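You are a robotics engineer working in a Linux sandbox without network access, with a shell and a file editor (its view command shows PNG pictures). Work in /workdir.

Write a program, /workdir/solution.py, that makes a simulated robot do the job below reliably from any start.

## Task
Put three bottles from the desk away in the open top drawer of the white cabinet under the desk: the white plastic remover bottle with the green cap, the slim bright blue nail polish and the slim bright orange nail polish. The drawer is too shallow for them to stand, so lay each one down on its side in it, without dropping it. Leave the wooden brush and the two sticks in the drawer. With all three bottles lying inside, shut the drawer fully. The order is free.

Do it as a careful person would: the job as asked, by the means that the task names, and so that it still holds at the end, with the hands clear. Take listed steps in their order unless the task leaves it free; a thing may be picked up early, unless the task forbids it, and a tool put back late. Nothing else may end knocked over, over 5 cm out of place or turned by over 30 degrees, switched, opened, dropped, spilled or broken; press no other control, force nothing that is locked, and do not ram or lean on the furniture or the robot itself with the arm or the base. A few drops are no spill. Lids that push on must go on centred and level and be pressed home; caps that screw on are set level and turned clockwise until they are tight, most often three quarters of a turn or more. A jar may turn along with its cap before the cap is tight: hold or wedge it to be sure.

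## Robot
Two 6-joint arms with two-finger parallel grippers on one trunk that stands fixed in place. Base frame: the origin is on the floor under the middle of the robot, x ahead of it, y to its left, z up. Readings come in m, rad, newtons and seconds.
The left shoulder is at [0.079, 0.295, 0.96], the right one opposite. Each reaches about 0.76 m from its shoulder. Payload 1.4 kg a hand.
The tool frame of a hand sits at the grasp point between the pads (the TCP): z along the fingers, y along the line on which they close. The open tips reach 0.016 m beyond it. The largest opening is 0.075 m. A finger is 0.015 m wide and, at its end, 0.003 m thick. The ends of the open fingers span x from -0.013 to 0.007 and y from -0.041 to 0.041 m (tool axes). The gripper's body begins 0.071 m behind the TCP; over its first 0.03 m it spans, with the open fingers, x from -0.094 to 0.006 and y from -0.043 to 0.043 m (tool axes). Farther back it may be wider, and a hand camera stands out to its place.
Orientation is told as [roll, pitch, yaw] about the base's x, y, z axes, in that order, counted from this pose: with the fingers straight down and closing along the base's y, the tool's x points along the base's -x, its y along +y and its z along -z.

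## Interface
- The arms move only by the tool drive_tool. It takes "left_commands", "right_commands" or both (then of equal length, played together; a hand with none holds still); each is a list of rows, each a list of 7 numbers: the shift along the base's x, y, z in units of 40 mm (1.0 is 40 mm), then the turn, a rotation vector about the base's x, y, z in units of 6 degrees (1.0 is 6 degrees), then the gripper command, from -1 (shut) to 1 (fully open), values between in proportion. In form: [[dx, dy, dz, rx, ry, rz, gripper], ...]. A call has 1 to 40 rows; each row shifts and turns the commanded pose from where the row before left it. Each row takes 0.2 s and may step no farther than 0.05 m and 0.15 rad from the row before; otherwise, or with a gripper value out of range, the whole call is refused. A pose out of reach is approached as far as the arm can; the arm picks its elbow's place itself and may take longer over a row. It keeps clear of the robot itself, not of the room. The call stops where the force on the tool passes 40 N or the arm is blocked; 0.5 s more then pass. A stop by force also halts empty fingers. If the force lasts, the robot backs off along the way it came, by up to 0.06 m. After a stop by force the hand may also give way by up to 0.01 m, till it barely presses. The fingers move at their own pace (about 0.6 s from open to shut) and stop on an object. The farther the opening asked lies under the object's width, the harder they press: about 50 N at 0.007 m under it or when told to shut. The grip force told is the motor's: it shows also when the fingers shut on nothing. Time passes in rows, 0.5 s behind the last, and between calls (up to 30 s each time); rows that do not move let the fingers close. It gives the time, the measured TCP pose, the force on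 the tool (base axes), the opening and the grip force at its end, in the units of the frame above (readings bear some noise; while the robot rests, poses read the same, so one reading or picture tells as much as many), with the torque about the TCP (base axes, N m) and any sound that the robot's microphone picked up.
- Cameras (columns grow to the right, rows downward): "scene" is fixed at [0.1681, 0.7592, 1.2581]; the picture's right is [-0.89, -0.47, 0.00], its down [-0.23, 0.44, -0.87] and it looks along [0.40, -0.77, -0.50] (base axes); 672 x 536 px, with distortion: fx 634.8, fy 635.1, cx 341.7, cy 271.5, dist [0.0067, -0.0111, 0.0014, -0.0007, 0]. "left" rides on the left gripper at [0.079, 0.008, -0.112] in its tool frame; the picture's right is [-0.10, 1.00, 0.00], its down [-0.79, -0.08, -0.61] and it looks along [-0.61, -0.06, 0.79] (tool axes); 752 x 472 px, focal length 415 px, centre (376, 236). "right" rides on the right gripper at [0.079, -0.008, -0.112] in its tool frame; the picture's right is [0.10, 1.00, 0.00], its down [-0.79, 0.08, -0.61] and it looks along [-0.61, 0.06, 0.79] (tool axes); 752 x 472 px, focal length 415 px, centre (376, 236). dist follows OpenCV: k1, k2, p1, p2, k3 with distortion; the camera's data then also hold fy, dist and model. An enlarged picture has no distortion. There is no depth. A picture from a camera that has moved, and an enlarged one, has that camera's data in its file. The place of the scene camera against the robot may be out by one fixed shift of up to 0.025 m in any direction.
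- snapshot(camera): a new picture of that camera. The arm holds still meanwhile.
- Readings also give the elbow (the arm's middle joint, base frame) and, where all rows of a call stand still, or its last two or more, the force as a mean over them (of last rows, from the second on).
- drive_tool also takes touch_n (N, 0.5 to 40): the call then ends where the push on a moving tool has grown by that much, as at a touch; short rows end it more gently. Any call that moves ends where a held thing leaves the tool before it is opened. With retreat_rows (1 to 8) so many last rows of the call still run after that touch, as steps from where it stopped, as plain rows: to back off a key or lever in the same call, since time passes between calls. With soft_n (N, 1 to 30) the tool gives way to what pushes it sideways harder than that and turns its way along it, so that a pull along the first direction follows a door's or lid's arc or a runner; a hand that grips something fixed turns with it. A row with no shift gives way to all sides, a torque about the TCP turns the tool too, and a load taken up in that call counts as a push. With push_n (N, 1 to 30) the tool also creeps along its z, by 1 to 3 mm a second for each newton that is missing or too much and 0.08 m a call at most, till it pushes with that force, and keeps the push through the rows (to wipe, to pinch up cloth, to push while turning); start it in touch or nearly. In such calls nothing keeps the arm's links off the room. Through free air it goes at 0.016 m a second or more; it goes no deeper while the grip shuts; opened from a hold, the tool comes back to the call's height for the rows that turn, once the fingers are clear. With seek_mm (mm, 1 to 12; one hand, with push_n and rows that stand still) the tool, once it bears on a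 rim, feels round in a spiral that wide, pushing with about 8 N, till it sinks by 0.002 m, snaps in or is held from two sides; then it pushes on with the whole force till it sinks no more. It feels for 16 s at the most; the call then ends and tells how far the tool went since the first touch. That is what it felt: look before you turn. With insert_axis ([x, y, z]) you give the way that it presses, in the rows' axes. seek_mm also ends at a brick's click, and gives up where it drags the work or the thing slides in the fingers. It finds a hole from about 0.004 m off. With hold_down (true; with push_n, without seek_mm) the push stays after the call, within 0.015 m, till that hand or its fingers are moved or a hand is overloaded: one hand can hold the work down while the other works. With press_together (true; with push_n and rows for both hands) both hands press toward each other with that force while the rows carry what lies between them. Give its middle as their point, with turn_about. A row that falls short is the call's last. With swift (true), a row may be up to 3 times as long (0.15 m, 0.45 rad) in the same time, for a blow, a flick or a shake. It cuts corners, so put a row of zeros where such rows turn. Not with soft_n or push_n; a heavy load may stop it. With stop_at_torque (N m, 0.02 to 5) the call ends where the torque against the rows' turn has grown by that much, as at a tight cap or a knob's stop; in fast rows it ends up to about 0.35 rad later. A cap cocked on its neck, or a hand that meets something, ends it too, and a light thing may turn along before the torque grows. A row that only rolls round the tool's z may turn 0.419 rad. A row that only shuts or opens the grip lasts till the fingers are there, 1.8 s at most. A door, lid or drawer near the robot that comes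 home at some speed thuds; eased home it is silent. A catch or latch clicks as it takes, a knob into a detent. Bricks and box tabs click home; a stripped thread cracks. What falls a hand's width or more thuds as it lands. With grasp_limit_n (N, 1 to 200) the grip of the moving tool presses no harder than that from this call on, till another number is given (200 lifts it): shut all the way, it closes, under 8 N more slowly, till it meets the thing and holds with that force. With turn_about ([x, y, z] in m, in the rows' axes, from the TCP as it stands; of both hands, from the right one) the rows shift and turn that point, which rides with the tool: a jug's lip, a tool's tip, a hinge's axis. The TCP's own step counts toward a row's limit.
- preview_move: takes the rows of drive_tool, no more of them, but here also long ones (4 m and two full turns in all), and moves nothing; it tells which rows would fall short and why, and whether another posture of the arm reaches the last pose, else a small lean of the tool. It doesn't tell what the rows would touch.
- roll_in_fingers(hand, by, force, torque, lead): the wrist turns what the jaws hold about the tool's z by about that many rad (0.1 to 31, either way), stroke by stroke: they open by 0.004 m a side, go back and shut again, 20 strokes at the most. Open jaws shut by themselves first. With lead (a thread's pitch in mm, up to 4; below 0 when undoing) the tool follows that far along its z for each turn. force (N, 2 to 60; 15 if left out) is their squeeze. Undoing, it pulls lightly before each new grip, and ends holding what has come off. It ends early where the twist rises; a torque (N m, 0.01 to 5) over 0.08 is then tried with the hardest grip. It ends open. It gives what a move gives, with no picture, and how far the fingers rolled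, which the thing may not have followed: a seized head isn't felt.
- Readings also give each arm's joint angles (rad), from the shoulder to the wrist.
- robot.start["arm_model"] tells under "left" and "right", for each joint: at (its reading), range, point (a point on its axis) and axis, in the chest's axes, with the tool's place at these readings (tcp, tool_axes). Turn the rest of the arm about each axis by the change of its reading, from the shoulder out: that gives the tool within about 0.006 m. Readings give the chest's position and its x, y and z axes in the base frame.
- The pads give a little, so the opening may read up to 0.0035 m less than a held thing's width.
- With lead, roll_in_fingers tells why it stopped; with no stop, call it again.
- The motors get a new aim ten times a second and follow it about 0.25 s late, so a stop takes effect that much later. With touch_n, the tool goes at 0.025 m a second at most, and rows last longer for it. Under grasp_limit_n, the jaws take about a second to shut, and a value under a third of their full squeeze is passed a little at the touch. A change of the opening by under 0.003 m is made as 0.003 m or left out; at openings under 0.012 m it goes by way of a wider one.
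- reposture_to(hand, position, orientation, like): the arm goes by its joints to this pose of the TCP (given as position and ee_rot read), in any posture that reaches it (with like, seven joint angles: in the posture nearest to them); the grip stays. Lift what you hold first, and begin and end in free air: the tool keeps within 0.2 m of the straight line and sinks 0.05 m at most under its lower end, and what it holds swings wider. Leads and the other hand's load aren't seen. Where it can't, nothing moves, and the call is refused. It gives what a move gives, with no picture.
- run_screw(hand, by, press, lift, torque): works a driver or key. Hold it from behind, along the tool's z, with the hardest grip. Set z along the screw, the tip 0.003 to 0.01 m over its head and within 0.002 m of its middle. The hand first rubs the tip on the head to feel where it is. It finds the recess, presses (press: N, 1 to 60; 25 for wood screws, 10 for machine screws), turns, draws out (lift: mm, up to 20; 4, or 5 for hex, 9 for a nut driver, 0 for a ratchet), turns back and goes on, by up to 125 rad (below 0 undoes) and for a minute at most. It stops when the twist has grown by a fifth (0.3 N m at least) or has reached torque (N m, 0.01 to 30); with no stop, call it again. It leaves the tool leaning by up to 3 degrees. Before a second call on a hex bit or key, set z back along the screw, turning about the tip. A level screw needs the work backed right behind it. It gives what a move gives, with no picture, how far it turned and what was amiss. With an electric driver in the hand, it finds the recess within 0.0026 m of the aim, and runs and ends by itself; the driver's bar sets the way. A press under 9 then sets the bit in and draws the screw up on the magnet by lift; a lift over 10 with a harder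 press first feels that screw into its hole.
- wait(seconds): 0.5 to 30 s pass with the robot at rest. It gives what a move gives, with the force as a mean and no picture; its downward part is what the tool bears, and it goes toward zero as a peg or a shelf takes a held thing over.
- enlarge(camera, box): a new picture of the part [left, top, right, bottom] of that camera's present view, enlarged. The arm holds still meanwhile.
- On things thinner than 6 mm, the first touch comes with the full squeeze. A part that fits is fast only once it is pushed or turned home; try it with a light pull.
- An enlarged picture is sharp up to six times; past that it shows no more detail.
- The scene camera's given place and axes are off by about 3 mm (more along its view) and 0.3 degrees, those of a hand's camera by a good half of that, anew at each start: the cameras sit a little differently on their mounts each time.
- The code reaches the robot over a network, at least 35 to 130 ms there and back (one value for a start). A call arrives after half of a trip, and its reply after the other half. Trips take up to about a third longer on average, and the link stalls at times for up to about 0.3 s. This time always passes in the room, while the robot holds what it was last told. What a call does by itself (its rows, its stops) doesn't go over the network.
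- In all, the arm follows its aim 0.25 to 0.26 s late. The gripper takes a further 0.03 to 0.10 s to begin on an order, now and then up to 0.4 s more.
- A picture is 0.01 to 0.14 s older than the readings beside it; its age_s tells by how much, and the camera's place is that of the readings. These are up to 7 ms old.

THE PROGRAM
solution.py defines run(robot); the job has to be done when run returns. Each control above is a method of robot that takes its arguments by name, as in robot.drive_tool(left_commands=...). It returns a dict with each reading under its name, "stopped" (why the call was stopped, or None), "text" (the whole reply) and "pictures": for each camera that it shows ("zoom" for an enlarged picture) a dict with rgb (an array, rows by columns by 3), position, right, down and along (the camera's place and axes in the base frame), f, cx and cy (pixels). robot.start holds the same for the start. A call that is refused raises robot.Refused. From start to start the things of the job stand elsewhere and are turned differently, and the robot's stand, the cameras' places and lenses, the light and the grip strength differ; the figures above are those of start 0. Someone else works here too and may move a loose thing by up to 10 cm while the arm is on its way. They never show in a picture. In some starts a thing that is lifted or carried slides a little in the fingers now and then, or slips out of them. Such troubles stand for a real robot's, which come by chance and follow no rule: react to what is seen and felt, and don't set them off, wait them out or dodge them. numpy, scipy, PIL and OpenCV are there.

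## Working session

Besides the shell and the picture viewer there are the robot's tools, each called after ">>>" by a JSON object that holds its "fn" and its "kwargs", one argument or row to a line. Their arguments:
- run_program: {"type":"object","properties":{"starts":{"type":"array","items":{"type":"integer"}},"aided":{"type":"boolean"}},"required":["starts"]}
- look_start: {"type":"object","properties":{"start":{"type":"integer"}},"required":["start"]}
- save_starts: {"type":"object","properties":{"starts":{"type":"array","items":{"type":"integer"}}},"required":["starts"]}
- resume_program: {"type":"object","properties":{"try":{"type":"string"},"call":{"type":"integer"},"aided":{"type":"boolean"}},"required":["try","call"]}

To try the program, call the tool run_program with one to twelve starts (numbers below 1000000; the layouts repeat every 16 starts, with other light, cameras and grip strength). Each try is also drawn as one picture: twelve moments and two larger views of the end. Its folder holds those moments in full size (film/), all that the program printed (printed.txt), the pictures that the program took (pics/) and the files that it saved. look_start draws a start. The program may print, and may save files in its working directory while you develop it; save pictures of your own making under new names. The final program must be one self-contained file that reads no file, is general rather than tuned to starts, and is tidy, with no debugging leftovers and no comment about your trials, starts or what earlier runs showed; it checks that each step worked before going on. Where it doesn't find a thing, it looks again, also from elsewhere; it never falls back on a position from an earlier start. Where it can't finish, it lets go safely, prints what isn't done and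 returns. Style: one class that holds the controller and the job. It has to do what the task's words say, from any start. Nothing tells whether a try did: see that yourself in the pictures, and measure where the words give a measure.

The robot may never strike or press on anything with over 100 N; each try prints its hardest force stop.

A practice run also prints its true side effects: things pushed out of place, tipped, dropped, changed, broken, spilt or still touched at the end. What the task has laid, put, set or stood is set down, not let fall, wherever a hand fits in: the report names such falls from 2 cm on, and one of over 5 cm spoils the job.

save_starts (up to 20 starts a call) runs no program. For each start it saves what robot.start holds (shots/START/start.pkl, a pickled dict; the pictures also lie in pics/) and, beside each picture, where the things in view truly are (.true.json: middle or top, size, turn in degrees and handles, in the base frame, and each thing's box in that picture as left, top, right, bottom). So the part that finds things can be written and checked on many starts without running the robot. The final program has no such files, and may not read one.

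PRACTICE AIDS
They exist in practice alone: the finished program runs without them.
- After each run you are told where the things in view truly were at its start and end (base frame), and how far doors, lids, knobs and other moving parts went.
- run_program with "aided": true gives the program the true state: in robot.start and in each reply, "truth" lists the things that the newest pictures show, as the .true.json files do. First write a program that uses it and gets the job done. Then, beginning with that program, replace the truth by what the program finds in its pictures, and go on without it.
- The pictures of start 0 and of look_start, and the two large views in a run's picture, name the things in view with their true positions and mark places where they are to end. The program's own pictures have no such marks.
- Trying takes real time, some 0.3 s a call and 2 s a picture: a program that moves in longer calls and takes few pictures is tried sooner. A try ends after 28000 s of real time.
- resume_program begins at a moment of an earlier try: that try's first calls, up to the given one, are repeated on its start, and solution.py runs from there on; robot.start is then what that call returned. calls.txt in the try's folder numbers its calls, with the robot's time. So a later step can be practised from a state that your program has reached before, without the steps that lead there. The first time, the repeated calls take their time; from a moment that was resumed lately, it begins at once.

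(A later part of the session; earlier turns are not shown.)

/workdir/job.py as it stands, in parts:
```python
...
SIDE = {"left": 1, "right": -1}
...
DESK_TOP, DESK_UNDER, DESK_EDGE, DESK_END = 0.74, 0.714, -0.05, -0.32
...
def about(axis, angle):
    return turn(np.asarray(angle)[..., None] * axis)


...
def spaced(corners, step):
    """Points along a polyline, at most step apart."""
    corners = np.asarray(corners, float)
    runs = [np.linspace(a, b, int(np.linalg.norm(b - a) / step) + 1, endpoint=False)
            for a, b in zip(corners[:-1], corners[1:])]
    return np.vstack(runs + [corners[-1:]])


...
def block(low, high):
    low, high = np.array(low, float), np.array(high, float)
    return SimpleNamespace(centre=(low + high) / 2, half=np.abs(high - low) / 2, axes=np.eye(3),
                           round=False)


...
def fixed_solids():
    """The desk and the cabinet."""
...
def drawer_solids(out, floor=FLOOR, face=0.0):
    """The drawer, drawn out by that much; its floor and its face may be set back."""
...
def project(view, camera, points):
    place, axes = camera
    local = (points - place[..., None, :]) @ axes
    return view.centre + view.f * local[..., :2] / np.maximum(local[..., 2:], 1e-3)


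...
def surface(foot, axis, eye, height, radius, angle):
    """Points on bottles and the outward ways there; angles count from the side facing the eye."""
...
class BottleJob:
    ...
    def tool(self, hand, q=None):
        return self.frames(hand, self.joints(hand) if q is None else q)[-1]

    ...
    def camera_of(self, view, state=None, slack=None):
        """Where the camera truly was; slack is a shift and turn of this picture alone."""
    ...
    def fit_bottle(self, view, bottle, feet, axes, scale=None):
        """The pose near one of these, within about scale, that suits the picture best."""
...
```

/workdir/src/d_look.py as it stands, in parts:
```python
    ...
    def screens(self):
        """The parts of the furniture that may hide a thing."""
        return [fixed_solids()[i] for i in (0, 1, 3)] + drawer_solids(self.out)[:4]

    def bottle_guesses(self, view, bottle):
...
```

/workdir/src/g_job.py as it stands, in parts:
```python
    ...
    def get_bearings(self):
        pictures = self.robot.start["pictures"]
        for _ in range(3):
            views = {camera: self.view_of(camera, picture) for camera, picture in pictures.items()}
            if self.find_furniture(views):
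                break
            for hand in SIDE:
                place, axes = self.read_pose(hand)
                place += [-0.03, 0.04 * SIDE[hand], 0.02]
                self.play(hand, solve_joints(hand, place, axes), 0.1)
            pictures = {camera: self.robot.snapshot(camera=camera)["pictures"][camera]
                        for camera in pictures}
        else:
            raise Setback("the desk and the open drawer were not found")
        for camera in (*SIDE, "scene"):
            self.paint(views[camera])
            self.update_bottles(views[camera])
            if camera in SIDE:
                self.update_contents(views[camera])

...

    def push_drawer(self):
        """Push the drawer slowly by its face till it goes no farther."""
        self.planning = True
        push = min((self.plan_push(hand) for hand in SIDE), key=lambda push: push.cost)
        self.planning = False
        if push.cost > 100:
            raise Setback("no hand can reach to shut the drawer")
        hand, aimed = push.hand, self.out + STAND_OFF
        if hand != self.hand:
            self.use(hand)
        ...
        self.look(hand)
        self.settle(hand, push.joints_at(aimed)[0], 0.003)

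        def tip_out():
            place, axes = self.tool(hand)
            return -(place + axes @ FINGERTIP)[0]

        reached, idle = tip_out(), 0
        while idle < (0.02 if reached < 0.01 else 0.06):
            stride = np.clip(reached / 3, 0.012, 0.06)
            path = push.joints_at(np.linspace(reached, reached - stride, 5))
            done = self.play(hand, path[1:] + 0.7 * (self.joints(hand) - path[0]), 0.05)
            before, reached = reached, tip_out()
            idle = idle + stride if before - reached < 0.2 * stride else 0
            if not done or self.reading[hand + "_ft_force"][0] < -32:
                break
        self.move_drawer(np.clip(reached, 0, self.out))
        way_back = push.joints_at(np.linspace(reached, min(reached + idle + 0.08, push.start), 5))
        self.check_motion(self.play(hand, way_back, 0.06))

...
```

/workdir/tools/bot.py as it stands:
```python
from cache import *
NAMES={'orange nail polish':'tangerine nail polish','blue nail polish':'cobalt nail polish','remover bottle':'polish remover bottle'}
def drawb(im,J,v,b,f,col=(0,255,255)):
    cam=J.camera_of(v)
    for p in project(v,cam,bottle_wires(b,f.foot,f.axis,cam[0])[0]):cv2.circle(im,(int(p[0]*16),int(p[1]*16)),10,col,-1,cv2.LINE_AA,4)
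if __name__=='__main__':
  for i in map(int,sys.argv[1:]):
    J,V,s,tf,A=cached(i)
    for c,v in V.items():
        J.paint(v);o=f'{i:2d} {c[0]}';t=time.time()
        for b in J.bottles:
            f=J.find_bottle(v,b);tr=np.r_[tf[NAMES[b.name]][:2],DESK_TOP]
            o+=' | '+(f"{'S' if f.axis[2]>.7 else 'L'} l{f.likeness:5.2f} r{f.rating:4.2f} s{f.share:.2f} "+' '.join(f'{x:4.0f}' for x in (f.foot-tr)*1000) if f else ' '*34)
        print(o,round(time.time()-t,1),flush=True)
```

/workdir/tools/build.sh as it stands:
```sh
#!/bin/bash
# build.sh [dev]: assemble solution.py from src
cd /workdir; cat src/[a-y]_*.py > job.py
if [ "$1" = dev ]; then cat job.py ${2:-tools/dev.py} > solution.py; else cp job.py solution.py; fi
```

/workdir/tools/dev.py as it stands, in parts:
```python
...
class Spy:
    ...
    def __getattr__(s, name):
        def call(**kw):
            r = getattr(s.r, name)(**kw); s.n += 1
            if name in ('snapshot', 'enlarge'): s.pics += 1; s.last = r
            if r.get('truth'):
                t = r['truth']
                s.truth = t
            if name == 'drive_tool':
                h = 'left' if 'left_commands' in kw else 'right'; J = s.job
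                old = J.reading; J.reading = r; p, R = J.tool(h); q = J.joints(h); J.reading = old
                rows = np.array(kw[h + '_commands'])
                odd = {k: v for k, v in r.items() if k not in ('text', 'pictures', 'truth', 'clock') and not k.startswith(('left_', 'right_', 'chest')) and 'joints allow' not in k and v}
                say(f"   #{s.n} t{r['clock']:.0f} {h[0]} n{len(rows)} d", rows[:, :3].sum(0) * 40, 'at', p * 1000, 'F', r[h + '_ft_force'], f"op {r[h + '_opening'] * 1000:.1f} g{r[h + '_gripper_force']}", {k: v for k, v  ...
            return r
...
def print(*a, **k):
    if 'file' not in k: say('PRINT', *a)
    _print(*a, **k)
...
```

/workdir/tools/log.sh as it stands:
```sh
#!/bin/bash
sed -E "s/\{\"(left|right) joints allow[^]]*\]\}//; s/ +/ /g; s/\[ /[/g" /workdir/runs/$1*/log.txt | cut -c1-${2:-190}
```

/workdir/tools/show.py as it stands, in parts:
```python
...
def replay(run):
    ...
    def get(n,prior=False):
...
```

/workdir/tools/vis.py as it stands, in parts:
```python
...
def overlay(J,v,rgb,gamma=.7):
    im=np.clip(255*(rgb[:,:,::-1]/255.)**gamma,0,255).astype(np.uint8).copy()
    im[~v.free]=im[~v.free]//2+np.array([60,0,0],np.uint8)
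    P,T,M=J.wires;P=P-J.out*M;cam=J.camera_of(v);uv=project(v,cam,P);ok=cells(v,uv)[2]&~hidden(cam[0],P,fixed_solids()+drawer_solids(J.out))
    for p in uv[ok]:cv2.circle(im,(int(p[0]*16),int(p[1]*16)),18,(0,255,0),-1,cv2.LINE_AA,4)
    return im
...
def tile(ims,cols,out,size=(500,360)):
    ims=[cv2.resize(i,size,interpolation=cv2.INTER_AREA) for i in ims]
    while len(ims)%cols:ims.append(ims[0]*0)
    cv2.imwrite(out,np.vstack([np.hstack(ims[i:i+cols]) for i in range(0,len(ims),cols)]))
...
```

View /workdir/view/a.png

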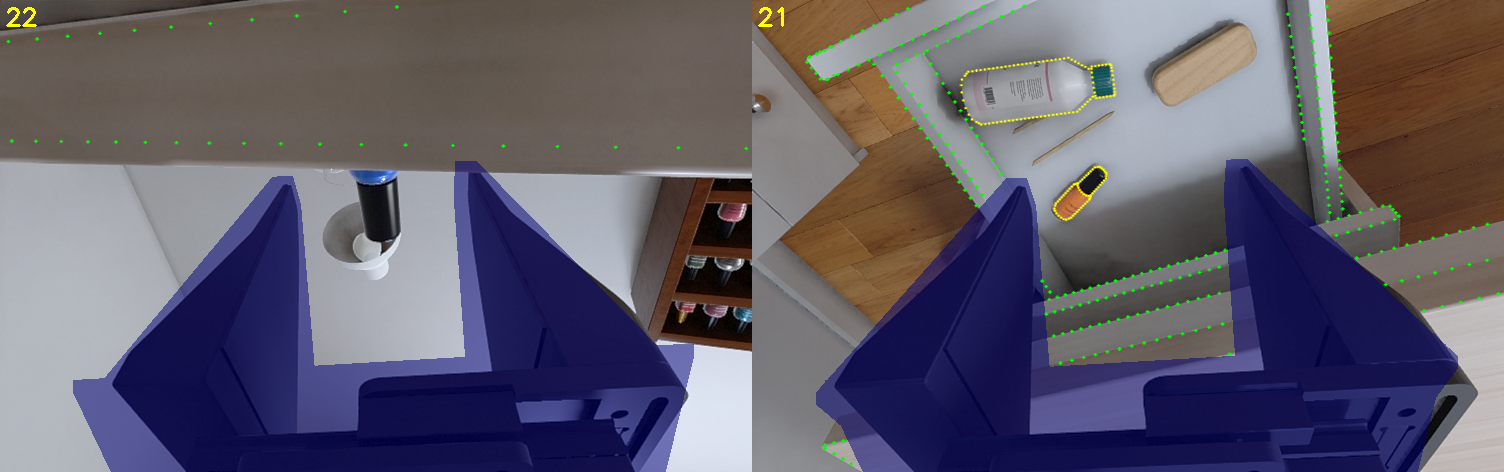

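```bash
cd /workdir; export OMP_NUM_THREADS=1 OPENBLAS_NUM_THREADS=1; python3 - <<'E'
def sub(f,a,b,n=1):
    s=open(f).read(); assert s.count(a)>=1,(f,a); open(f,'w').write(s.replace(a,b))
sub('src/d_look.py','''        """The parts of the furniture that may hide a thing."""
        return [fixed_solids()[i] for i in (0, 1, 3)] + drawer_solids(self.out)[:4]
''','''        """The parts of the furniture that may hide a thing, with a margin at the desk's edge."""
        edge = block((DESK_EDGE - 0.002, DESK_END, DESK_UNDER), (DESK_EDGE, 1.5, DESK_TOP + 0.005))
        return [edge] + [fixed_solids()[i] for i in (0, 1, 3)] + drawer_solids(self.out)[:4]
''')
sub('src/g_job.py','''    def push_drawer(self):
        """Push the drawer slowly by its face till it goes no farther."""''','''    def push_drawer(self, force):
        """Push the drawer slowly by its face, and press it home with about that force."""''')
sub('src/g_job.py','''        while idle < (0.02 if reached < 0.01 else 0.06):
            stride = np.clip(reached / 3, 0.012, 0.06)
''','''        while idle < 0.06:
            stride = np.clip(reached / 3, 0.004, 0.06)
''')
sub('src/g_job.py','''            if not done or self.reading[hand + "_ft_force"][0] < -32:
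                break
''','''            resistance = -about(Z, self.state[2])[:, 0] @ self.reading[hand + "_ft_force"]
            if not done or resistance > (force if reached < 0.008 and idle else 34):
                break
''')
sub('src/g_job.py','''        for _ in range(3):
            self.push_drawer()
''','''        for force in (14, 26, 34):
            self.push_drawer(force)
''')
sub('tools/dev.py',"and 'joints allow' not in k and v}","and 'joints allow' not in k and 'so far' not in k and v}")
E
tools/build.sh dev; cat > tools/sum.sh <<'E'
#!/bin/bash
# brief account of runs
for d in /workdir/runs/$1*; do echo "== $(basename $d) $(tail -1 $d/log.txt | cut -c1-14) pics $(grep -c LOOK $d/log.txt)"; sed -E "s/ +/ /g; s/\[ /[/g" $d/log.txt | grep -E "PLAN|PRINT|stopped|heard': '[^c]" | sed -E 's/ nail polish| bottle//; s/ place \[.*//' | cut -c1-${2:-150}; done
E
chmod +x tools/sum.sh
```

```text
(no output)
```

>>> {"fn": "run_program", "kwargs": {
  "starts": [18,19,24,25,26,27,28,29,30,31],
  "aided": true
}}

```text
start 18: the program ran to its end; ended at 319 s after 127 calls; force stops 0; side effects: none; picture: runs/012_start18/film.png
truly, at the start (base frame, m): tangerine nail polish middle [0.63, -0.015, 0.769], turned -90.0 degrees; top pedestal drawer inside top [0.593, -0.03, 0.49], turned -90.0 degrees; cobalt nail polish middle [0.68, -0.08, 0.769], turned -90.0 degrees; polish remover bottle middle [0.628, 0.066, 0.806], turned -27.0 degrees; top pedestal drawer middle [0.533, -0.03, 0.503], slid to 0.3 (shut 0.0, open 0.455); lid middle [0.628, 0.066, 0.867], turned -27.0 degrees; tangerine nail polish brush cap middle [0.63, -0.015, 0.783], turned -90.0 degrees; cobalt nail polish brush cap middle [0.68, -0.08, 0.783],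 turned -90.0 degrees
truly, at the end (base frame, m): tangerine nail polish middle [0.714, -0.12, 0.503], turned -3.0 degrees; polish remover bottle middle [0.884, -0.062, 0.514], turned -143.0 degrees; top pedestal drawer middle [0.833, -0.03, 0.503], slid to -0.0 (shut 0.0, open 0.455)
truly, parts that move: top pedestal drawer slides from 0 (shut) to 455 (open) mm: 300 at the start, -0 to 300 on the way, -0 at the end; middle pedestal drawer slides from 0 (shut) to 455 (open) mm: 0 at the start, 0 to 0 on the way, 0 at the end; magnifier lens turns from 0 (shut) to 80 (open) degrees: 0 at the start, 0 to 0 on the way, 0 at the end; shaker switch turns from -11 (shut) to 11 (open) degrees: -11 at the start, -11 to -11 on the way, -11 at the end

start 19: the program ran to its end; ended at 344 s after 127 calls; force stops 0; side effects: none; picture: runs/012_start19/film.png
truly, at the start (base frame, m): tangerine nail polish middle [0.58, 0.085, 0.769], turned -90.0 degrees; top pedestal drawer inside top [0.543, 0.07, 0.49], turned -90.0 degrees; cobalt nail polish middle [0.63, 0.02, 0.769], turned -90.0 degrees; polish remover bottle middle [0.644, 0.157, 0.806], turned 76.0 degrees; top pedestal drawer middle [0.483, 0.07, 0.503], slid to 0.3 (shut 0.0, open 0.455); lid middle [0.644, 0.157, 0.867], turned 76.0 degrees; tangerine nail polish brush cap middle [0.58, 0.085, 0.783], turned -90.0 degrees; cobalt nail polish brush cap middle [0.63, 0.02, 0.783], turned -90.0 degrees
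truly, at the end (base frame, m): top pedestal drawer middle [0.783, 0.07, 0.503], slid to -0.0 (shut 0.0, open 0.455); top chest drawer middle [0.1, -0.742, 0.81], slid to -0.0 (shut 0.0, open 0.343)
truly, parts that move: top pedestal drawer slides from 0 (shut) to 455 (open) mm: 300 at the start, -0 to 300 on the way, -0 at the end; magnifier lens turns from 0 (shut) to 80 (open) degrees: 0 at the start, 0 to 0 on the way, 0 at the end; shaker switch turns from -11 (shut) to 11 (open) degrees: -11 at the start, -11 to -11 on the way, -11 at the end; middle pedestal drawer slides from 0 (shut) to 455 (open) mm: 0 at the start, 0 to 0 on the way, 0 at the end; top chest drawer slides from 0 (shut) to 343 (open) mm: -0 at the start, -0 to -0 on the way, -0 at the end
Trying again: the remover bottle is no longer where it was.

start 24: the program ran to its end; ended at 371 s after 120 calls; force stops 0; side effects: none; picture: runs/012_start24/film.png
truly, at the start (base frame, m): tangerine nail polish middle [0.58, 0.035, 0.769], turned -90.0 degrees; top pedestal drawer inside top [0.543, 0.02, 0.49], turned -90.0 degrees; cobalt nail polish middle [0.63, -0.03, 0.769], turned -90.0 degrees; polish remover bottle middle [0.716, 0.129, 0.806], turned -134.0 degrees; top pedestal drawer middle [0.483, 0.02, 0.503], slid to 0.3 (shut 0.0, open 0.455); tangerine nail polish brush cap middle [0.58, 0.035, 0.783], turned -90.0 degrees; cobalt nail polish brush cap middle [0.63, -0.03, 0.783], turned -90.0 degrees; lid middle [0.716, 0.129, 0.867], turned -134.0 degrees
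truly, at the end (base frame, m): tangerine nail polish middle [0.352, -0.082, 0.503], turned -4.0 degrees; top pedestal drawer inside top [0.543, 0.02, 0.49], turned -90.0 degrees; cobalt nail polish middle [0.354, 0.016, 0.503], turned -140.0 degrees; polish remover bottle middle [0.716, 0.129, 0.806], turned -134.0 degrees; top pedestal drawer middle [0.483, 0.02, 0.503], slid to 0.2997 (shut 0.0, open 0.455); nail brush middle [0.413, 0.1, 0.507], turned -80.0 degrees; cobalt nail polish brush cap middle [0.363, 0.005, 0.503], turned -140.0 degrees; tangerine nail polish brush cap middle [0.353, -0.068, 0.503], turned -4.0 degrees; orangewood stick middle [0.408, -0.05, 0.492], turned -84.0 degrees; lid middle [0.716, 0.129, 0.867], turned -134.0 degrees; orangewood stick middle [0.443, -0.05, 0.492], turned -78.0 degrees
truly, parts that move: top pedestal drawer slides from 0 (shut) to 455 (open) mm: 300 at the start, 299.7 to 300 on the way, 299.7 at the end; magnifier lens turns from 0 (shut) to 80 (open) degrees: 0 at the start, 0 to 0 on the way, 0 at the end; middle pedestal drawer slides from 0 (shut) to 455 (open) mm: 0 at the start, 0 to 0 on the way, 0 at the end; shaker switch turns from -11 (shut) to 11 (open) degrees: -11 at the start, -11 to -11 on the way, -11 at the end; dryer switch turns from -11 (shut) to 11 (open) degrees: -11 at the start, -11 to -11 on the way, -11 at the end
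Trying again: the remover bottle is no longer where it was.
Trying again: the remover bottle is no longer where it was.
Trying again: the remover bottle is no longer where it was.
Trying again: the remover bottle is no longer where it was.
Trying again: the remover bottle is no longer where it was.
Trying again: the remover bottle is no longer where it was.
Trying again: the remover bottle is no longer where it was.
Trying again: the remover bottle is no longer where it was.
Trying again: the remover bottle is no longer where it was.
Trying again: the remover bottle is no longer where it was.
Not done: not all bottles could be put away.

start 25: the program ran to its end; ended at 313 s after 126 calls; force stops 0; side effects: none; picture: runs/012_start25/film.png
truly, at the start (base frame, m): tangerine nail polish middle [0.63, 0.085, 0.769], turned -90.0 degrees; top pedestal drawer inside top [0.593, 0.07, 0.49], turned -90.0 degrees; cobalt nail polish middle [0.68, 0.02, 0.769], turned -90.0 degrees; polish remover bottle middle [0.801, 0.108, 0.806], turned -106.0 degrees; top pedestal drawer middle [0.533, 0.07, 0.503], slid to 0.3 (shut 0.0, open 0.455); tangerine nail polish brush cap middle [0.63, 0.085, 0.783], turned -90.0 degrees; cobalt nail polish brush cap middle [0.68, 0.02, 0.783], turned -90.0 degrees
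truly, at the end (base frame, m): top pedestal drawer middle [0.833, 0.07, 0.503], slid to -0.0 (shut 0.0, open 0.455); top chest drawer middle [0.15, -0.742, 0.81], slid to -0.0 (shut 0.0, open 0.343)
truly, parts that move: top pedestal drawer slides from 0 (shut) to 455 (open) mm: 300 at the start, 0 to 300 on the way, -0 at the end; top chest drawer slides from 0 (shut) to 343 (open) mm: -0 at the start, -0 to -0 on the way, -0 at the end; magnifier lens turns from 0 (shut) to 80 (open) degrees: 0 at the start, 0 to 0 on the way, 0 at the end; shaker switch turns from -11 (shut) to 11 (open) degrees: -11 at the start, -11 to -11 on the way, -11 at the end; middle pedestal drawer slides from 0 (shut) to 455 (open) mm: 0 at the start, 0 to 0 on the way, 0 at the end; shaker cup slides from -8 (shut) to 8 (open) mm: 0 at the start, 0 to 0 on the way, 0 at the end

start 26: the program ran to its end; ended at 275 s after 106 calls; force stops 0; side effects: none; picture: runs/012_start26/film.png
truly, at the start (base frame, m): tangerine nail polish middle [0.63, -0.015, 0.769], turned -90.0 degrees; top pedestal drawer inside top [0.593, -0.03, 0.49], turned -90.0 degrees; cobalt nail polish middle [0.68, -0.08, 0.769], turned -90.0 degrees; polish remover bottle middle [0.714, 0.043, 0.806], turned -76.0 degrees; top pedestal drawer middle [0.533, -0.03, 0.503], slid to 0.3 (shut 0.0, open 0.455); tangerine nail polish brush cap middle [0.63, -0.015, 0.783], turned -90.0 degrees; cobalt nail polish brush cap middle [0.68, -0.08, 0.783], turned -90.0 degrees; lid middle [0.714, 0.043, 0.867], turned -76.0 degrees
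truly, at the end (base frame, m): tangerine nail polish middle [0.866, -0.074, 0.503], turned 23.0 degrees; polish remover bottle middle [0.737, -0.099, 0.514], turned -4.0 degrees; top pedestal drawer middle [0.833, -0.03, 0.503], slid to -0.0 (shut 0.0, open 0.455)
truly, parts that move: top pedestal drawer slides from 0 (shut) to 455 (open) mm: 300 at the start, -0 to 300 on the way, -0 at the end; middle pedestal drawer slides from 0 (shut) to 455 (open) mm: 0 at the start, 0 to 0 on the way, 0 at the end; magnifier lens turns from 0 (shut) to 80 (open) degrees: 0 at the start, 0 to 0 on the way, 0 at the end; shaker switch turns from -11 (shut) to 11 (open) degrees: -11 at the start, -11 to -11 on the way, -11 at the end

start 27: the program ran to its end; ended at 306 s after 120 calls; force stops 0; side effects: none; picture: runs/012_start27/film.png
truly, at the start (base frame, m): tangerine nail polish middle [0.63, 0.085, 0.769], turned -90.0 degrees; top pedestal drawer inside top [0.593, 0.07, 0.49], turned -90.0 degrees; cobalt nail polish middle [0.68, 0.02, 0.769], turned -90.0 degrees; polish remover bottle middle [0.745, 0.222, 0.806], turned 92.0 degrees; top pedestal drawer middle [0.533, 0.07, 0.503], slid to 0.3 (shut 0.0, open 0.455); tangerine nail polish brush cap middle [0.63, 0.085, 0.783], turned -90.0 degrees; cobalt nail polish brush cap middle [0.68, 0.02, 0.783], turned -90.0 degrees
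truly, at the end (base frame, m): top pedestal drawer middle [0.833, 0.07, 0.503], slid to 0.0 (shut 0.0, open 0.455); top chest drawer middle [0.15, -0.742, 0.81], slid to -0.0 (shut 0.0, open 0.343)
truly, parts that move: top pedestal drawer slides from 0 (shut) to 455 (open) mm: 300 at the start, -0 to 300.1 on the way, 0 at the end; middle pedestal drawer slides from 0 (shut) to 455 (open) mm: 0 at the start, 0 to 0 on the way, 0 at the end; magnifier lens turns from 0 (shut) to 80 (open) degrees: 0 at the start, 0 to 0 on the way, 0 at the end; dryer switch turns from -11 (shut) to 11 (open) degrees: -11 at the start, -11 to -11 on the way, -11 at the end; dryer fan turns from 0 (shut) to 360 (open) degrees: 0 at the start, 0 to 0 on the way, 0 at the end; top chest drawer slides from 0 (shut) to 343 (open) mm: -0 at the start, -0 to -0 on the way, -0 at the end
Trying again: the remover bottle is no longer where it was.

start 28: the program ran to its end; ended at 330 s after 126 calls; force stops 0; side effects: none; picture: runs/012_start28/film.png
truly, at the start (base frame, m): tangerine nail polish middle [0.63, 0.185, 0.769], turned -90.0 degrees; top pedestal drawer inside top [0.593, 0.17, 0.49], turned -90.0 degrees; cobalt nail polish middle [0.68, 0.12, 0.769], turned -90.0 degrees; polish remover bottle middle [0.71, 0.326, 0.806], turned 71.0 degrees; top pedestal drawer middle [0.533, 0.17, 0.503], slid to 0.3 (shut 0.0, open 0.455); tangerine nail polish brush cap middle [0.63, 0.185, 0.783], turned -90.0 degrees
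truly, at the end (base frame, m): top pedestal drawer middle [0.833, 0.17, 0.503], slid to -0.0 (shut 0.0, open 0.455); top chest drawer middle [0.15, -0.642, 0.81], slid to -0.0 (shut 0.0, open 0.343)
truly, parts that move: top pedestal drawer slides from 0 (shut) to 455 (open) mm: 300 at the start, -0 to 300 on the way, -0 at the end; magnifier lens turns from 0 (shut) to 80 (open) degrees: 0 at the start, 0 to 0 on the way, 0 at the end; middle pedestal drawer slides from 0 (shut) to 455 (open) mm: 0 at the start, 0 to 0 on the way, 0 at the end; dryer switch turns from -11 (shut) to 11 (open) degrees: -11 at the start, -11 to -11 on the way, -11 at the end; dryer fan turns from 0 (shut) to 360 (open) degrees: 0 at the start, 0 to 0 on the way, 0 at the end; top chest drawer slides from 0 (shut) to 343 (open) mm: -0 at the start, -0 to -0 on the way, -0 at the end
Trying again: the orange nail polish has been moved.
Trying again: the remover bottle is no longer where it was.

start 29: the program ran to its end; ended at 481 s after 180 calls; force stops 1, the hardest at 40 N; side effects: stick was pushed out of place; picture: runs/012_start29/film.png
truly, at the start (base frame, m): tangerine nail polish middle [0.68, 0.085, 0.769], turned -90.0 degrees; top pedestal drawer inside top [0.643, 0.07, 0.49], turned -90.0 degrees; cobalt nail polish middle [0.73, 0.02, 0.769], turned -90.0 degrees; polish remover bottle middle [0.757, 0.298, 0.806], turned 133.0 degrees; top pedestal drawer middle [0.583, 0.07, 0.503], slid to 0.3 (shut 0.0, open 0.455)
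truly, at the end (base frame, m): top pedestal drawer middle [0.883, 0.07, 0.503], slid to -0.0 (shut 0.0, open 0.455); top chest drawer middle [0.2, -0.742, 0.81], slid to -0.0 (shut 0.0, open 0.343)
truly, parts that move: top pedestal drawer slides from 0 (shut) to 455 (open) mm: 300 at the start, -0 to 300 on the way, -0 at the end; middle pedestal drawer slides from 0 (shut) to 455 (open) mm: 0 at the start, 0 to 0 on the way, 0 at the end; dryer switch turns from -11 (shut) to 11 (open) degrees: -11 at the start, -11 to -11 on the way, -11 at the end; magnifier lens turns from 0 (shut) to 80 (open) degrees: 0 at the start, 0 to 0 on the way, 0 at the end; top chest drawer slides from 0 (shut) to 343 (open) mm: -0 at the start, -0 to -0 on the way, -0 at the end
Trying again: the blue nail polish is no longer where it was.
Trying again: the blue nail polish is no longer where it was.
Trying again: the place is out of reach.
Trying again: the blue nail polish is no longer where it was.
Trying again: the blue nail polish is no longer where it was.
Trying again: the blue nail polish has been moved.
Trying again: the blue nail polish is no longer where it was.
Trying again: the place is out of reach.
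Trying again: the place is out of reach.

start 30: the program ran to its end; ended at 287 s after 113 calls; force stops 0; side effects: none; picture: runs/012_start30/film.png
truly, at the start (base frame, m): tangerine nail polish middle [0.63, -0.015, 0.769], turned -90.0 degrees; top pedestal drawer inside top [0.593, -0.03, 0.49], turned -90.0 degrees; cobalt nail polish middle [0.68, -0.08, 0.769], turned -90.0 degrees; polish remover bottle middle [0.6, 0.12, 0.806], turned 174.0 degrees; top pedestal drawer middle [0.533, -0.03, 0.503], slid to 0.3 (shut 0.0, open 0.455); lid middle [0.6, 0.12, 0.867], turned 174.0 degrees; tangerine nail polish brush cap middle [0.63, -0.015, 0.783], turned -90.0 degrees
truly, at the end (base frame, m): tangerine nail polish middle [0.72, -0.143, 0.503], turned -6.0 degrees; polish remover bottle middle [0.861, -0.07, 0.514], turned -152.0 degrees; top pedestal drawer middle [0.833, -0.03, 0.503], slid to -0.0 (shut 0.0, open 0.455)
truly, parts that move: top pedestal drawer slides from 0 (shut) to 455 (open) mm: 300 at the start, -0 to 300 on the way, -0 at the end; middle pedestal drawer slides from 0 (shut) to 455 (open) mm: 0 at the start, 0 to 0 on the way, 0 at the end; magnifier lens turns from 0 (shut) to 80 (open) degrees: 0 at the start, 0 to 0 on the way, 0 at the end

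start 31: the program ran to its end; ended at 373 s after 151 calls; force stops 1, the hardest at 40 N; side effects: none; picture: runs/012_start31/film.png
truly, at the start (base frame, m): tangerine nail polish middle [0.68, 0.035, 0.769], turned -90.0 degrees; top pedestal drawer inside top [0.643, 0.02, 0.49], turned -90.0 degrees; cobalt nail polish middle [0.73, -0.03, 0.769], turned -90.0 degrees; polish remover bottle middle [0.741, 0.124, 0.806], turned -160.0 degrees; top pedestal drawer middle [0.583, 0.02, 0.503], slid to 0.3 (shut 0.0, open 0.455); tangerine nail polish brush cap middle [0.68, 0.035, 0.783], turned -90.0 degrees; lid middle [0.741, 0.124, 0.867], turned -160.0 degrees
truly, at the end (base frame, m): top pedestal drawer middle [0.883, 0.02, 0.503], slid to -0.0 (shut 0.0, open 0.455); nail brush middle [0.815, 0.1, 0.507], turned -80.0 degrees; middle pedestal drawer middle [0.879, 0.02, 0.348], slid to 0.0 (shut 0.0, open 0.455); buffing block middle [0.95, 0.33, 0.752], turned -82.0 degrees; soak bowl middle [0.97, 0.01, 0.765], turned -90.0 degrees; emery board middle [1.01, 0.32, 0.742], turned -93.0 degrees; emery board middle [1.05, 0.32, 0.742], turned -86.0 degrees
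truly, parts that move: top pedestal drawer slides from 0 (shut) to 455 (open) mm: 300 at the start, -0 to 300.6 on the way, -0 at the end; middle pedestal drawer slides from 0 (shut) to 455 (open) mm: 0 at the start, 0 to 0 on the way, 0 at the end; dryer switch turns from -11 (shut) to 11 (open) degrees: -11 at the start, -11 to -11 on the way, -11 at the end
Trying again: the blue nail polish is no longer where it was.
Trying again: the blue nail polish is no longer where it was.
Trying again: the blue nail polish is no longer where it was.
Not done: the arm was stopped: stopped in row 3 (left hand): the force on the tool passed its limit at 40 N (the readings are from after the stop); the commanded pose is now the measured one.
```

```bash
cd /workdir; export OMP_NUM_THREADS=1 OPENBLAS_NUM_THREADS=1; for s in 19 24 27 28 29 31; do echo == $s; tools/log.sh 012_start$s 200 | awk '/LOOK/{l=$0;b=""} /unconf|CONF|OK [SL]/{b=b"\n"$0} /PRINT/{print l b; print $0}' | cut -c1-140 | head -16; done
```

```text
== 19
 LOOK left pic19 (2.1s) merit 0 None out 299.9 tool moved [0. 0. 0.]
 remo unconf S l0.68/0.96 r1.38 s0.33 [72.5 84.6 735.1] [0 0 100]
PRINT Trying again: the remover bottle is no longer where it was.
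== 24
 LOOK left pic15 (2.0s) merit 0 None out 300.1 tool moved [0. 0. 0.]
 remo unconf S l0.86/0.94 r0.96 s0.26 [131.6 122.6 744.9] [0 0 100]
PRINT Trying again: the remover bottle is no longer where it was.
 LOOK left pic18 (2.3s) merit 0 None out 300.0 tool moved [0. 0. 0.]
 remo unconf S l0.86/0.94 r0.92 s0.25 [131.3 123.4 744.3] [0 0 100]
PRINT Trying again: the remover bottle is no longer where it was.
 LOOK left pic21 (2.8s) merit 0 None out 300.0 tool moved [0. 0. 0.]
 remo unconf S l0.61/0.94 r1.04 s0.48 [134.2 126.1 745.6] [0 -1 100] / S l0.84/0.94 r1.20 s0.31 [118.7 131.5 740.4] [0 0 100]
PRINT Trying again: the remover bottle is no longer where it was.
 LOOK left pic24 (1.9s) merit 0 None out 299.9 tool moved [0. 0. 0.]
 remo unconf S l0.89/0.94 r0.98 s0.24 [133. 123.5 745. ] [0 0 100]
PRINT Trying again: the remover bottle is no longer where it was.
 LOOK left pic27 (2.3s) merit 0 None out 299.9 tool moved [0. 0. 0.]
 remo unconf S l0.89/0.94 r0.97 s0.23 [133.6 122.9 744.2] [0 0 100]
PRINT Trying again: the remover bottle is no longer where it was.
 LOOK left pic30 (2.1s) merit 0 None out 299.9 tool moved [0. 0. 0.]
== 27
 LOOK left pic13 (2.9s) merit 0 None out 299.7 tool moved [0. 0. 0.]
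 remo unconf S l0.64/0.94 r1.10 s0.36 [115.8 158.5 743.9] [0 0 100]
PRINT Trying again: the remover bottle is no longer where it was.
== 28
 LOOK left pic3 (4.1s) merit 0 hits 21 share 0.76 prior 0.7 out 300.4 tool moved [0. 0. 0.]
 oran OK S l0.80/1.00 r1.87 s0.51 [-19.9 14. 743.2] [0 0 100]
 blue CONF S l0.79/0.83 r1.82 s0.84 [47.9 -46.7 748.8] [0 0 100]
 remo unconf S l0.29/0.55 r0.86 s0.58 [75. 165.5 746.1] [0 0 100]
PRINT Trying again: the orange nail polish has been moved.
 LOOK left pic16 (2.9s) merit 0 None out 300.2 tool moved [0. 0. 0.]
 remo unconf S l0.47/0.98 r1.14 s0.52 [80.7 161.5 740.3] [0 -1 100]
PRINT Trying again: the remover bottle is no longer where it was.
== 29
 LOOK left pic17 (2.1s) merit 0 hits 4 share 0.25 prior 0.0 out 295.0 tool moved [0. 0. 0.]
 blue unconf S l0.34/0.62 r1.19 s0.67 [58.3 -53. 736.8] [0 0 100]
PRINT Trying again: the blue nail polish is no longer where it was.
 LOOK left pic20 (2.5s) merit 0 hits 5 share 0.25 prior 0.0 out 294.8 tool moved [0. 0. 0.]
 blue unconf S l0.28/0.55 r1.08 s0.71 [58.9 -53.4 737.5] [0 0 100]
PRINT Trying again: the blue nail polish is no longer where it was.
 LOOK left pic24 (2.7s) merit 0 None out 294.8 tool moved [0. 0. 0.]
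 blue CONF S l0.28/0.44 r0.84 s0.60 [60.3 -54. 739.4] [0 1 100]
PRINT Trying again: the place is out of reach.
 LOOK left pic27 (2.9s) merit 0 hits 6 share 0.26 prior 0.0 out 294.7 tool moved [0. 0. 0.]
 blue unconf S l0.10/0.25 r0.73 s0.73 [58.7 -52. 736.9] [0 0 100]
PRINT Trying again: the blue nail polish is no longer where it was.
 LOOK left pic30 (1.7s) merit 0 hits 5 share 0.30 prior 0.0 out 294.7 tool moved [0. 0. 0.]
 blue unconf S l0.28/0.57 r1.14 s0.69 [58.1 -52.4 737.2] [0 0 100]
PRINT Trying again: the blue nail polish is no longer where it was.
 LOOK left pic33 (1.7s) merit 0 hits 28 share 0.65 prior 1.1 out 294.7 tool moved [0. 0. 0.]
== 31
 LOOK left pic15 (2.4s) merit 0 hits 8 share 0.45 prior 1.2 out 300.5 tool moved [0. 0. 0.]
 blue unconf S l0.08/0.25 r0.70 s0.63 [55.8 -46.5 737.7] [0 0 100]
PRINT Trying again: the blue nail polish is no longer where it was.
 LOOK left pic18 (2.9s) merit 0 hits 14 share 0.55 prior 1.1 out 300.4 tool moved [0. 0. 0.]
 blue unconf S l0.08/0.25 r0.58 s0.67 [57.8 -47.1 738.9] [0 0 100]
PRINT Trying again: the blue nail polish is no longer where it was.
 LOOK left pic21 (3.8s) merit 0 hits 15 share 0.63 prior 0.8 out 300.4 tool moved [0. 0. 0.]
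 blue unconf S l0.08/0.25 r0.54 s0.55 [53.8 -49.3 738.5] [0 0 100]
PRINT Trying again: the blue nail polish is no longer where it was.
 LOOK left pic30 (1.6s) merit 74 hits 75 share 0.71 prior 0.7 out 300.7 tool moved [-6.5 0.8 1.9]
PRINT Not done: the arm was stopped: stopped in row 3 (left hand): the force on the tool passed its limit at 40 N (the readings are from aft
```

```bash
cd /workdir/tools; export OMP_NUM_THREADS=1 OPENBLAS_NUM_THREADS=1; cat > multi.py <<'E'
from show import *
# multi.py run:pic ... ; draws model and last known poses (red)
ims=[]
for a in sys.argv[1:]:
    run,n=a.split(':');get,rec=replay(run);J,v,p,r=get(int(n));im=cv2.cvtColor(p['rgb'],cv2.COLOR_RGB2BGR) if False else overlay(J,v,p['rgb'])
    for b in J.bottles:
        if J.grip and J.grip.bottle is b and v.camera in SIDE:
            g=J.grip;pl,ax=J.tool(g.hand,v.joints);drawb(im,J,v,b,SimpleNamespace(foot=pl+ax@g.foot,axis=ax@g.axis),(0,0,255))
        elif b.foot is not None:drawb(im,J,v,b,b,(0,0,255))
    cv2.putText(im,a,(5,25),0,.7,(0,255,255),2);ims.append(im)
tile(ims,min(len(ims),2 if len(ims)<=6 else 3),'/workdir/view/a.png',(752,472) if len(ims)<=6 else (564,354))
E
python3 multi.py 012_start19:19 012_start24:15 012_start28:3 012_start28:16 012_start29:17 012_start31:15
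```

```text
(no output)
```

View /workdir/view/a.png

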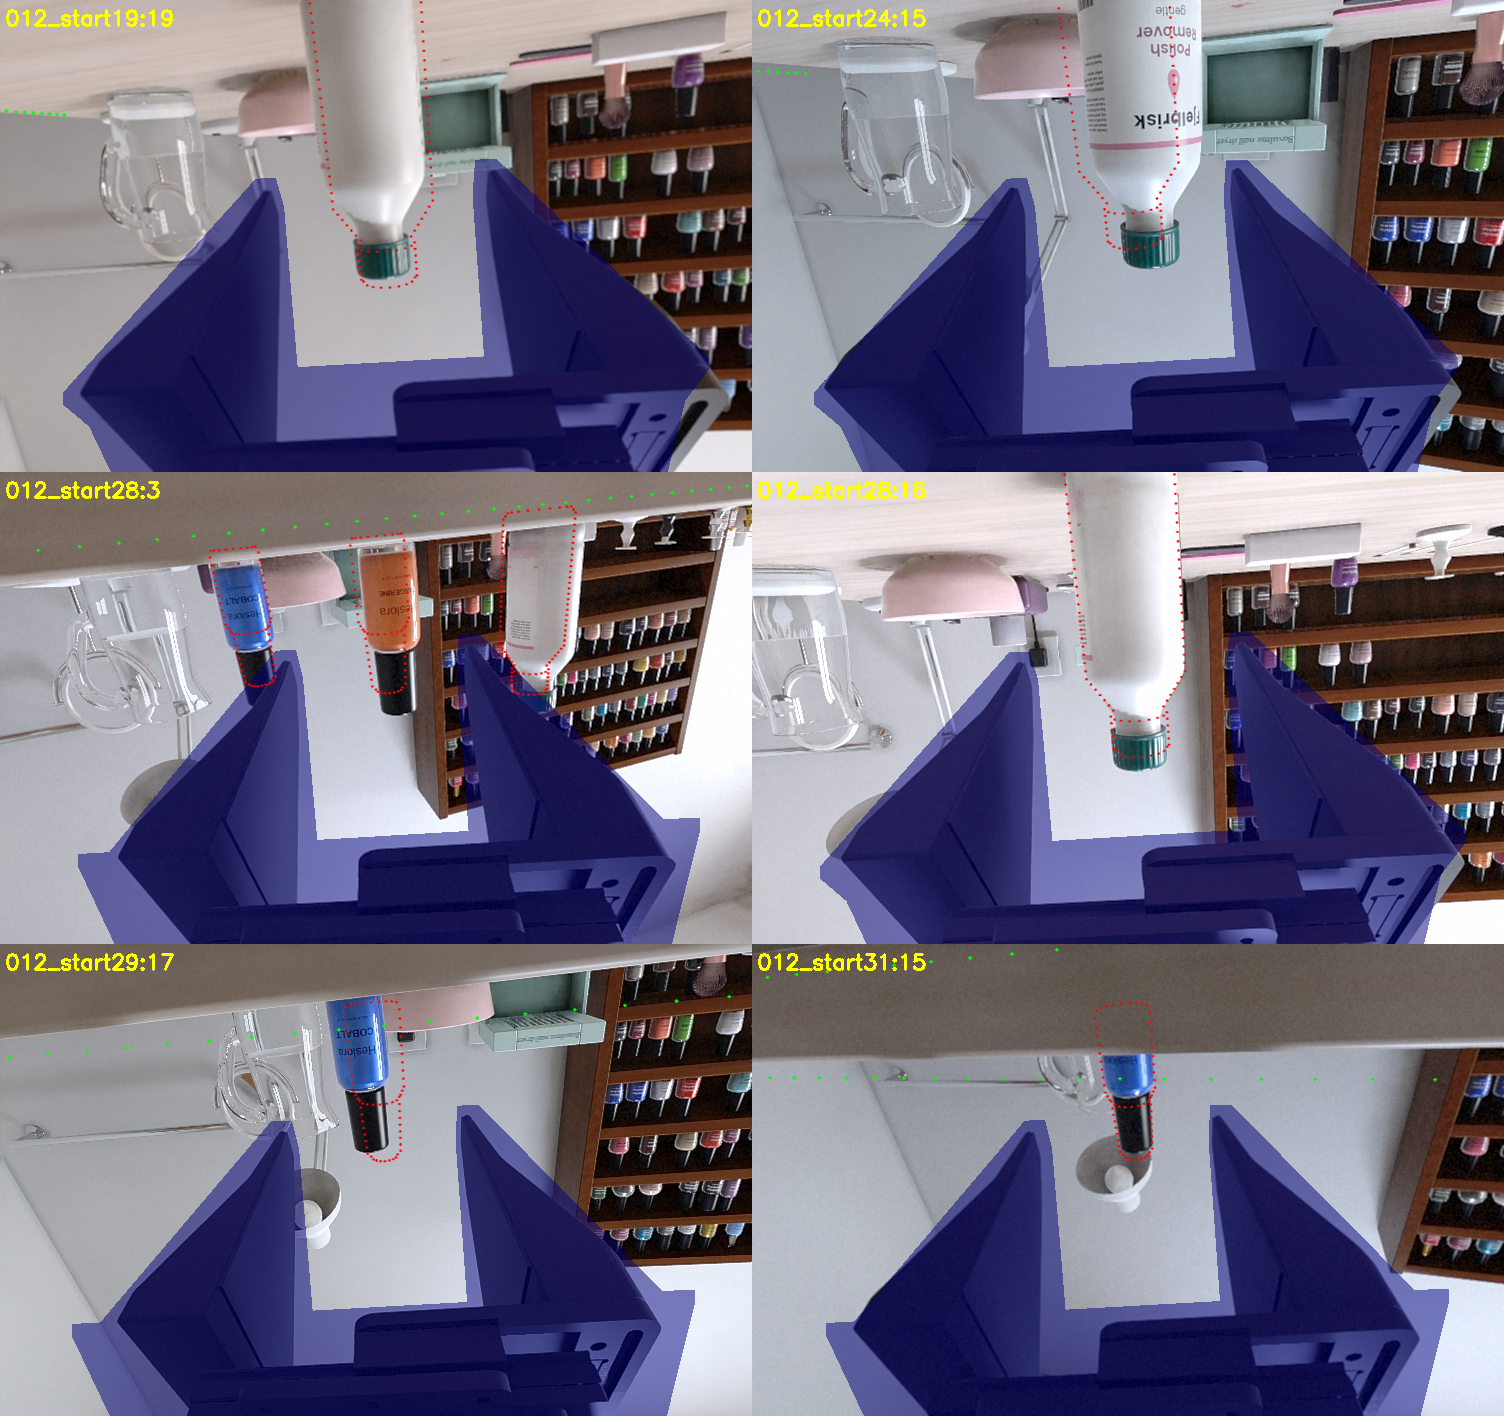

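```bash
cd /workdir/tools; export OMP_NUM_THREADS=1 OPENBLAS_NUM_THREADS=1; cat > prof.py <<'E'
from show import *
# unwrap the picture onto the bottle's silhouette plane, in mm
ims=[]
for a in sys.argv[1:]:
    run,n,bi=a.split(':');get,rec=replay(run);J,v,p,r=get(int(n));b=J.bottles[int(bi)]
    f=J.fit_bottle(v,b,b.foot[None],b.axis[None],np.diag([.008,.008,.008,.04,.04,.04]));cam=J.camera_of(v)
    print(a,np.round(f.foot*1000),np.round(f.axis,3),round(f.share,2),round(f.rating,2))
    S=6;hs=np.arange(145*S,-5*S,-1)/S/1000;rs=np.arange(-32*S,32*S)/S/1000
    H,R=np.meshgrid(hs,rs,indexing='ij');aside=np.linalg.norm(np.cross(cam[0]-f.foot,f.axis))
    pts=surface(f.foot,f.axis,cam[0],H.ravel(),np.abs(R.ravel()),np.sign(R.ravel()+1e-9)*np.arccos(np.abs(R.ravel())/aside))[0]
    px=project(v,cam,pts).reshape(*H.shape,2).astype(np.float32)
    im=cv2.remap(p['rgb'][:,:,::-1].copy(),px,None,cv2.INTER_CUBIC)
    for part in (b.body,b.cap):
        for h,rr in spaced(part,0.004):
            for s in (1,-1):cv2.circle(im,(int(32*S+s*rr*1000*S),int((145-h*1000)*S)),1,(0,0,255),-1)
    for h in range(0,145,10):cv2.putText(im,str(h),(0,(145-h)*S+4),0,.4,(0,255,255),1)
    ims.append(im)
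cv2.imwrite('/workdir/view/a.png',np.hstack(ims))
E
python3 prof.py 012_start28:16:2 012_start24:15:2 012_start19:19:2 011_start4:21:2
```

```text
012_start28:16:2 [ 80. 162. 746.] [ 0. -0.  1.] 0.54 1.48
012_start24:15:2 [139. 124. 749.] [ 0. -0.  1.] 0.43 1.23
012_start19:19:2 [ 66.  84. 733.] [0. 0. 1.] 0.41 1.31
011_start4:21:2 [-216. -134.  520.] [ 0.2  1.  -0. ] 0.55 1.76
```

View /workdir/view/a.png

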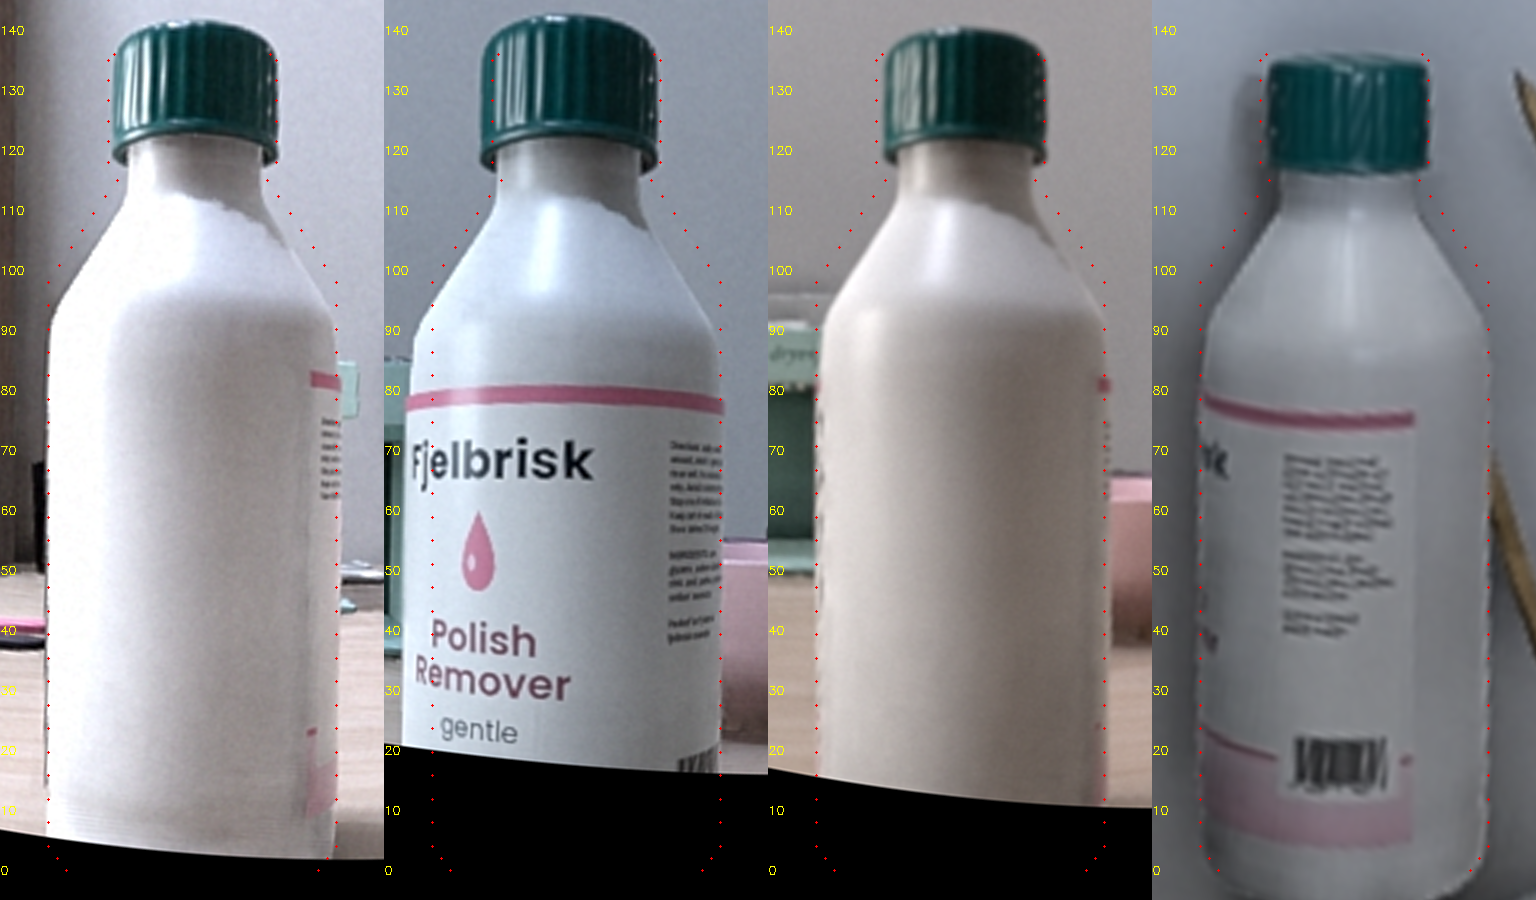

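```bash
cd /workdir/tools; export OMP_NUM_THREADS=1 OPENBLAS_NUM_THREADS=1; sed -i 's/S=6;hs=np.arange(145\*S,-5\*S,-1)/S=7;hs=np.arange(88*S,-5*S,-1)/; s/(145-h/(88-h/g; s/-32\*S,32\*S/-22*S,22*S/; s/int(32\*S/int(22*S/' prof.py; python3 prof.py 012_start28:3:0 012_start28:3:1 012_start29:17:1 012_start29:3:0 011_start4:21:0
```

```text
012_start28:3:0 [ -7.  19. 748.] [-0. -0.  1.] 0.76 2.07
012_start28:3:1 [ 49. -47. 749.] [0. 0. 1.] 0.88 1.81
012_start29:17:1 [ 55. -53. 734.] [-0.  0.  1.] 0.77 1.32
012_start29:3:0 [  5.  14. 737.] [0. 0. 1.] 0.78 2.77
011_start4:21:0 [ -57. -126.  500.] [-0.4  0.9 -0. ] 0.6 2.54
```

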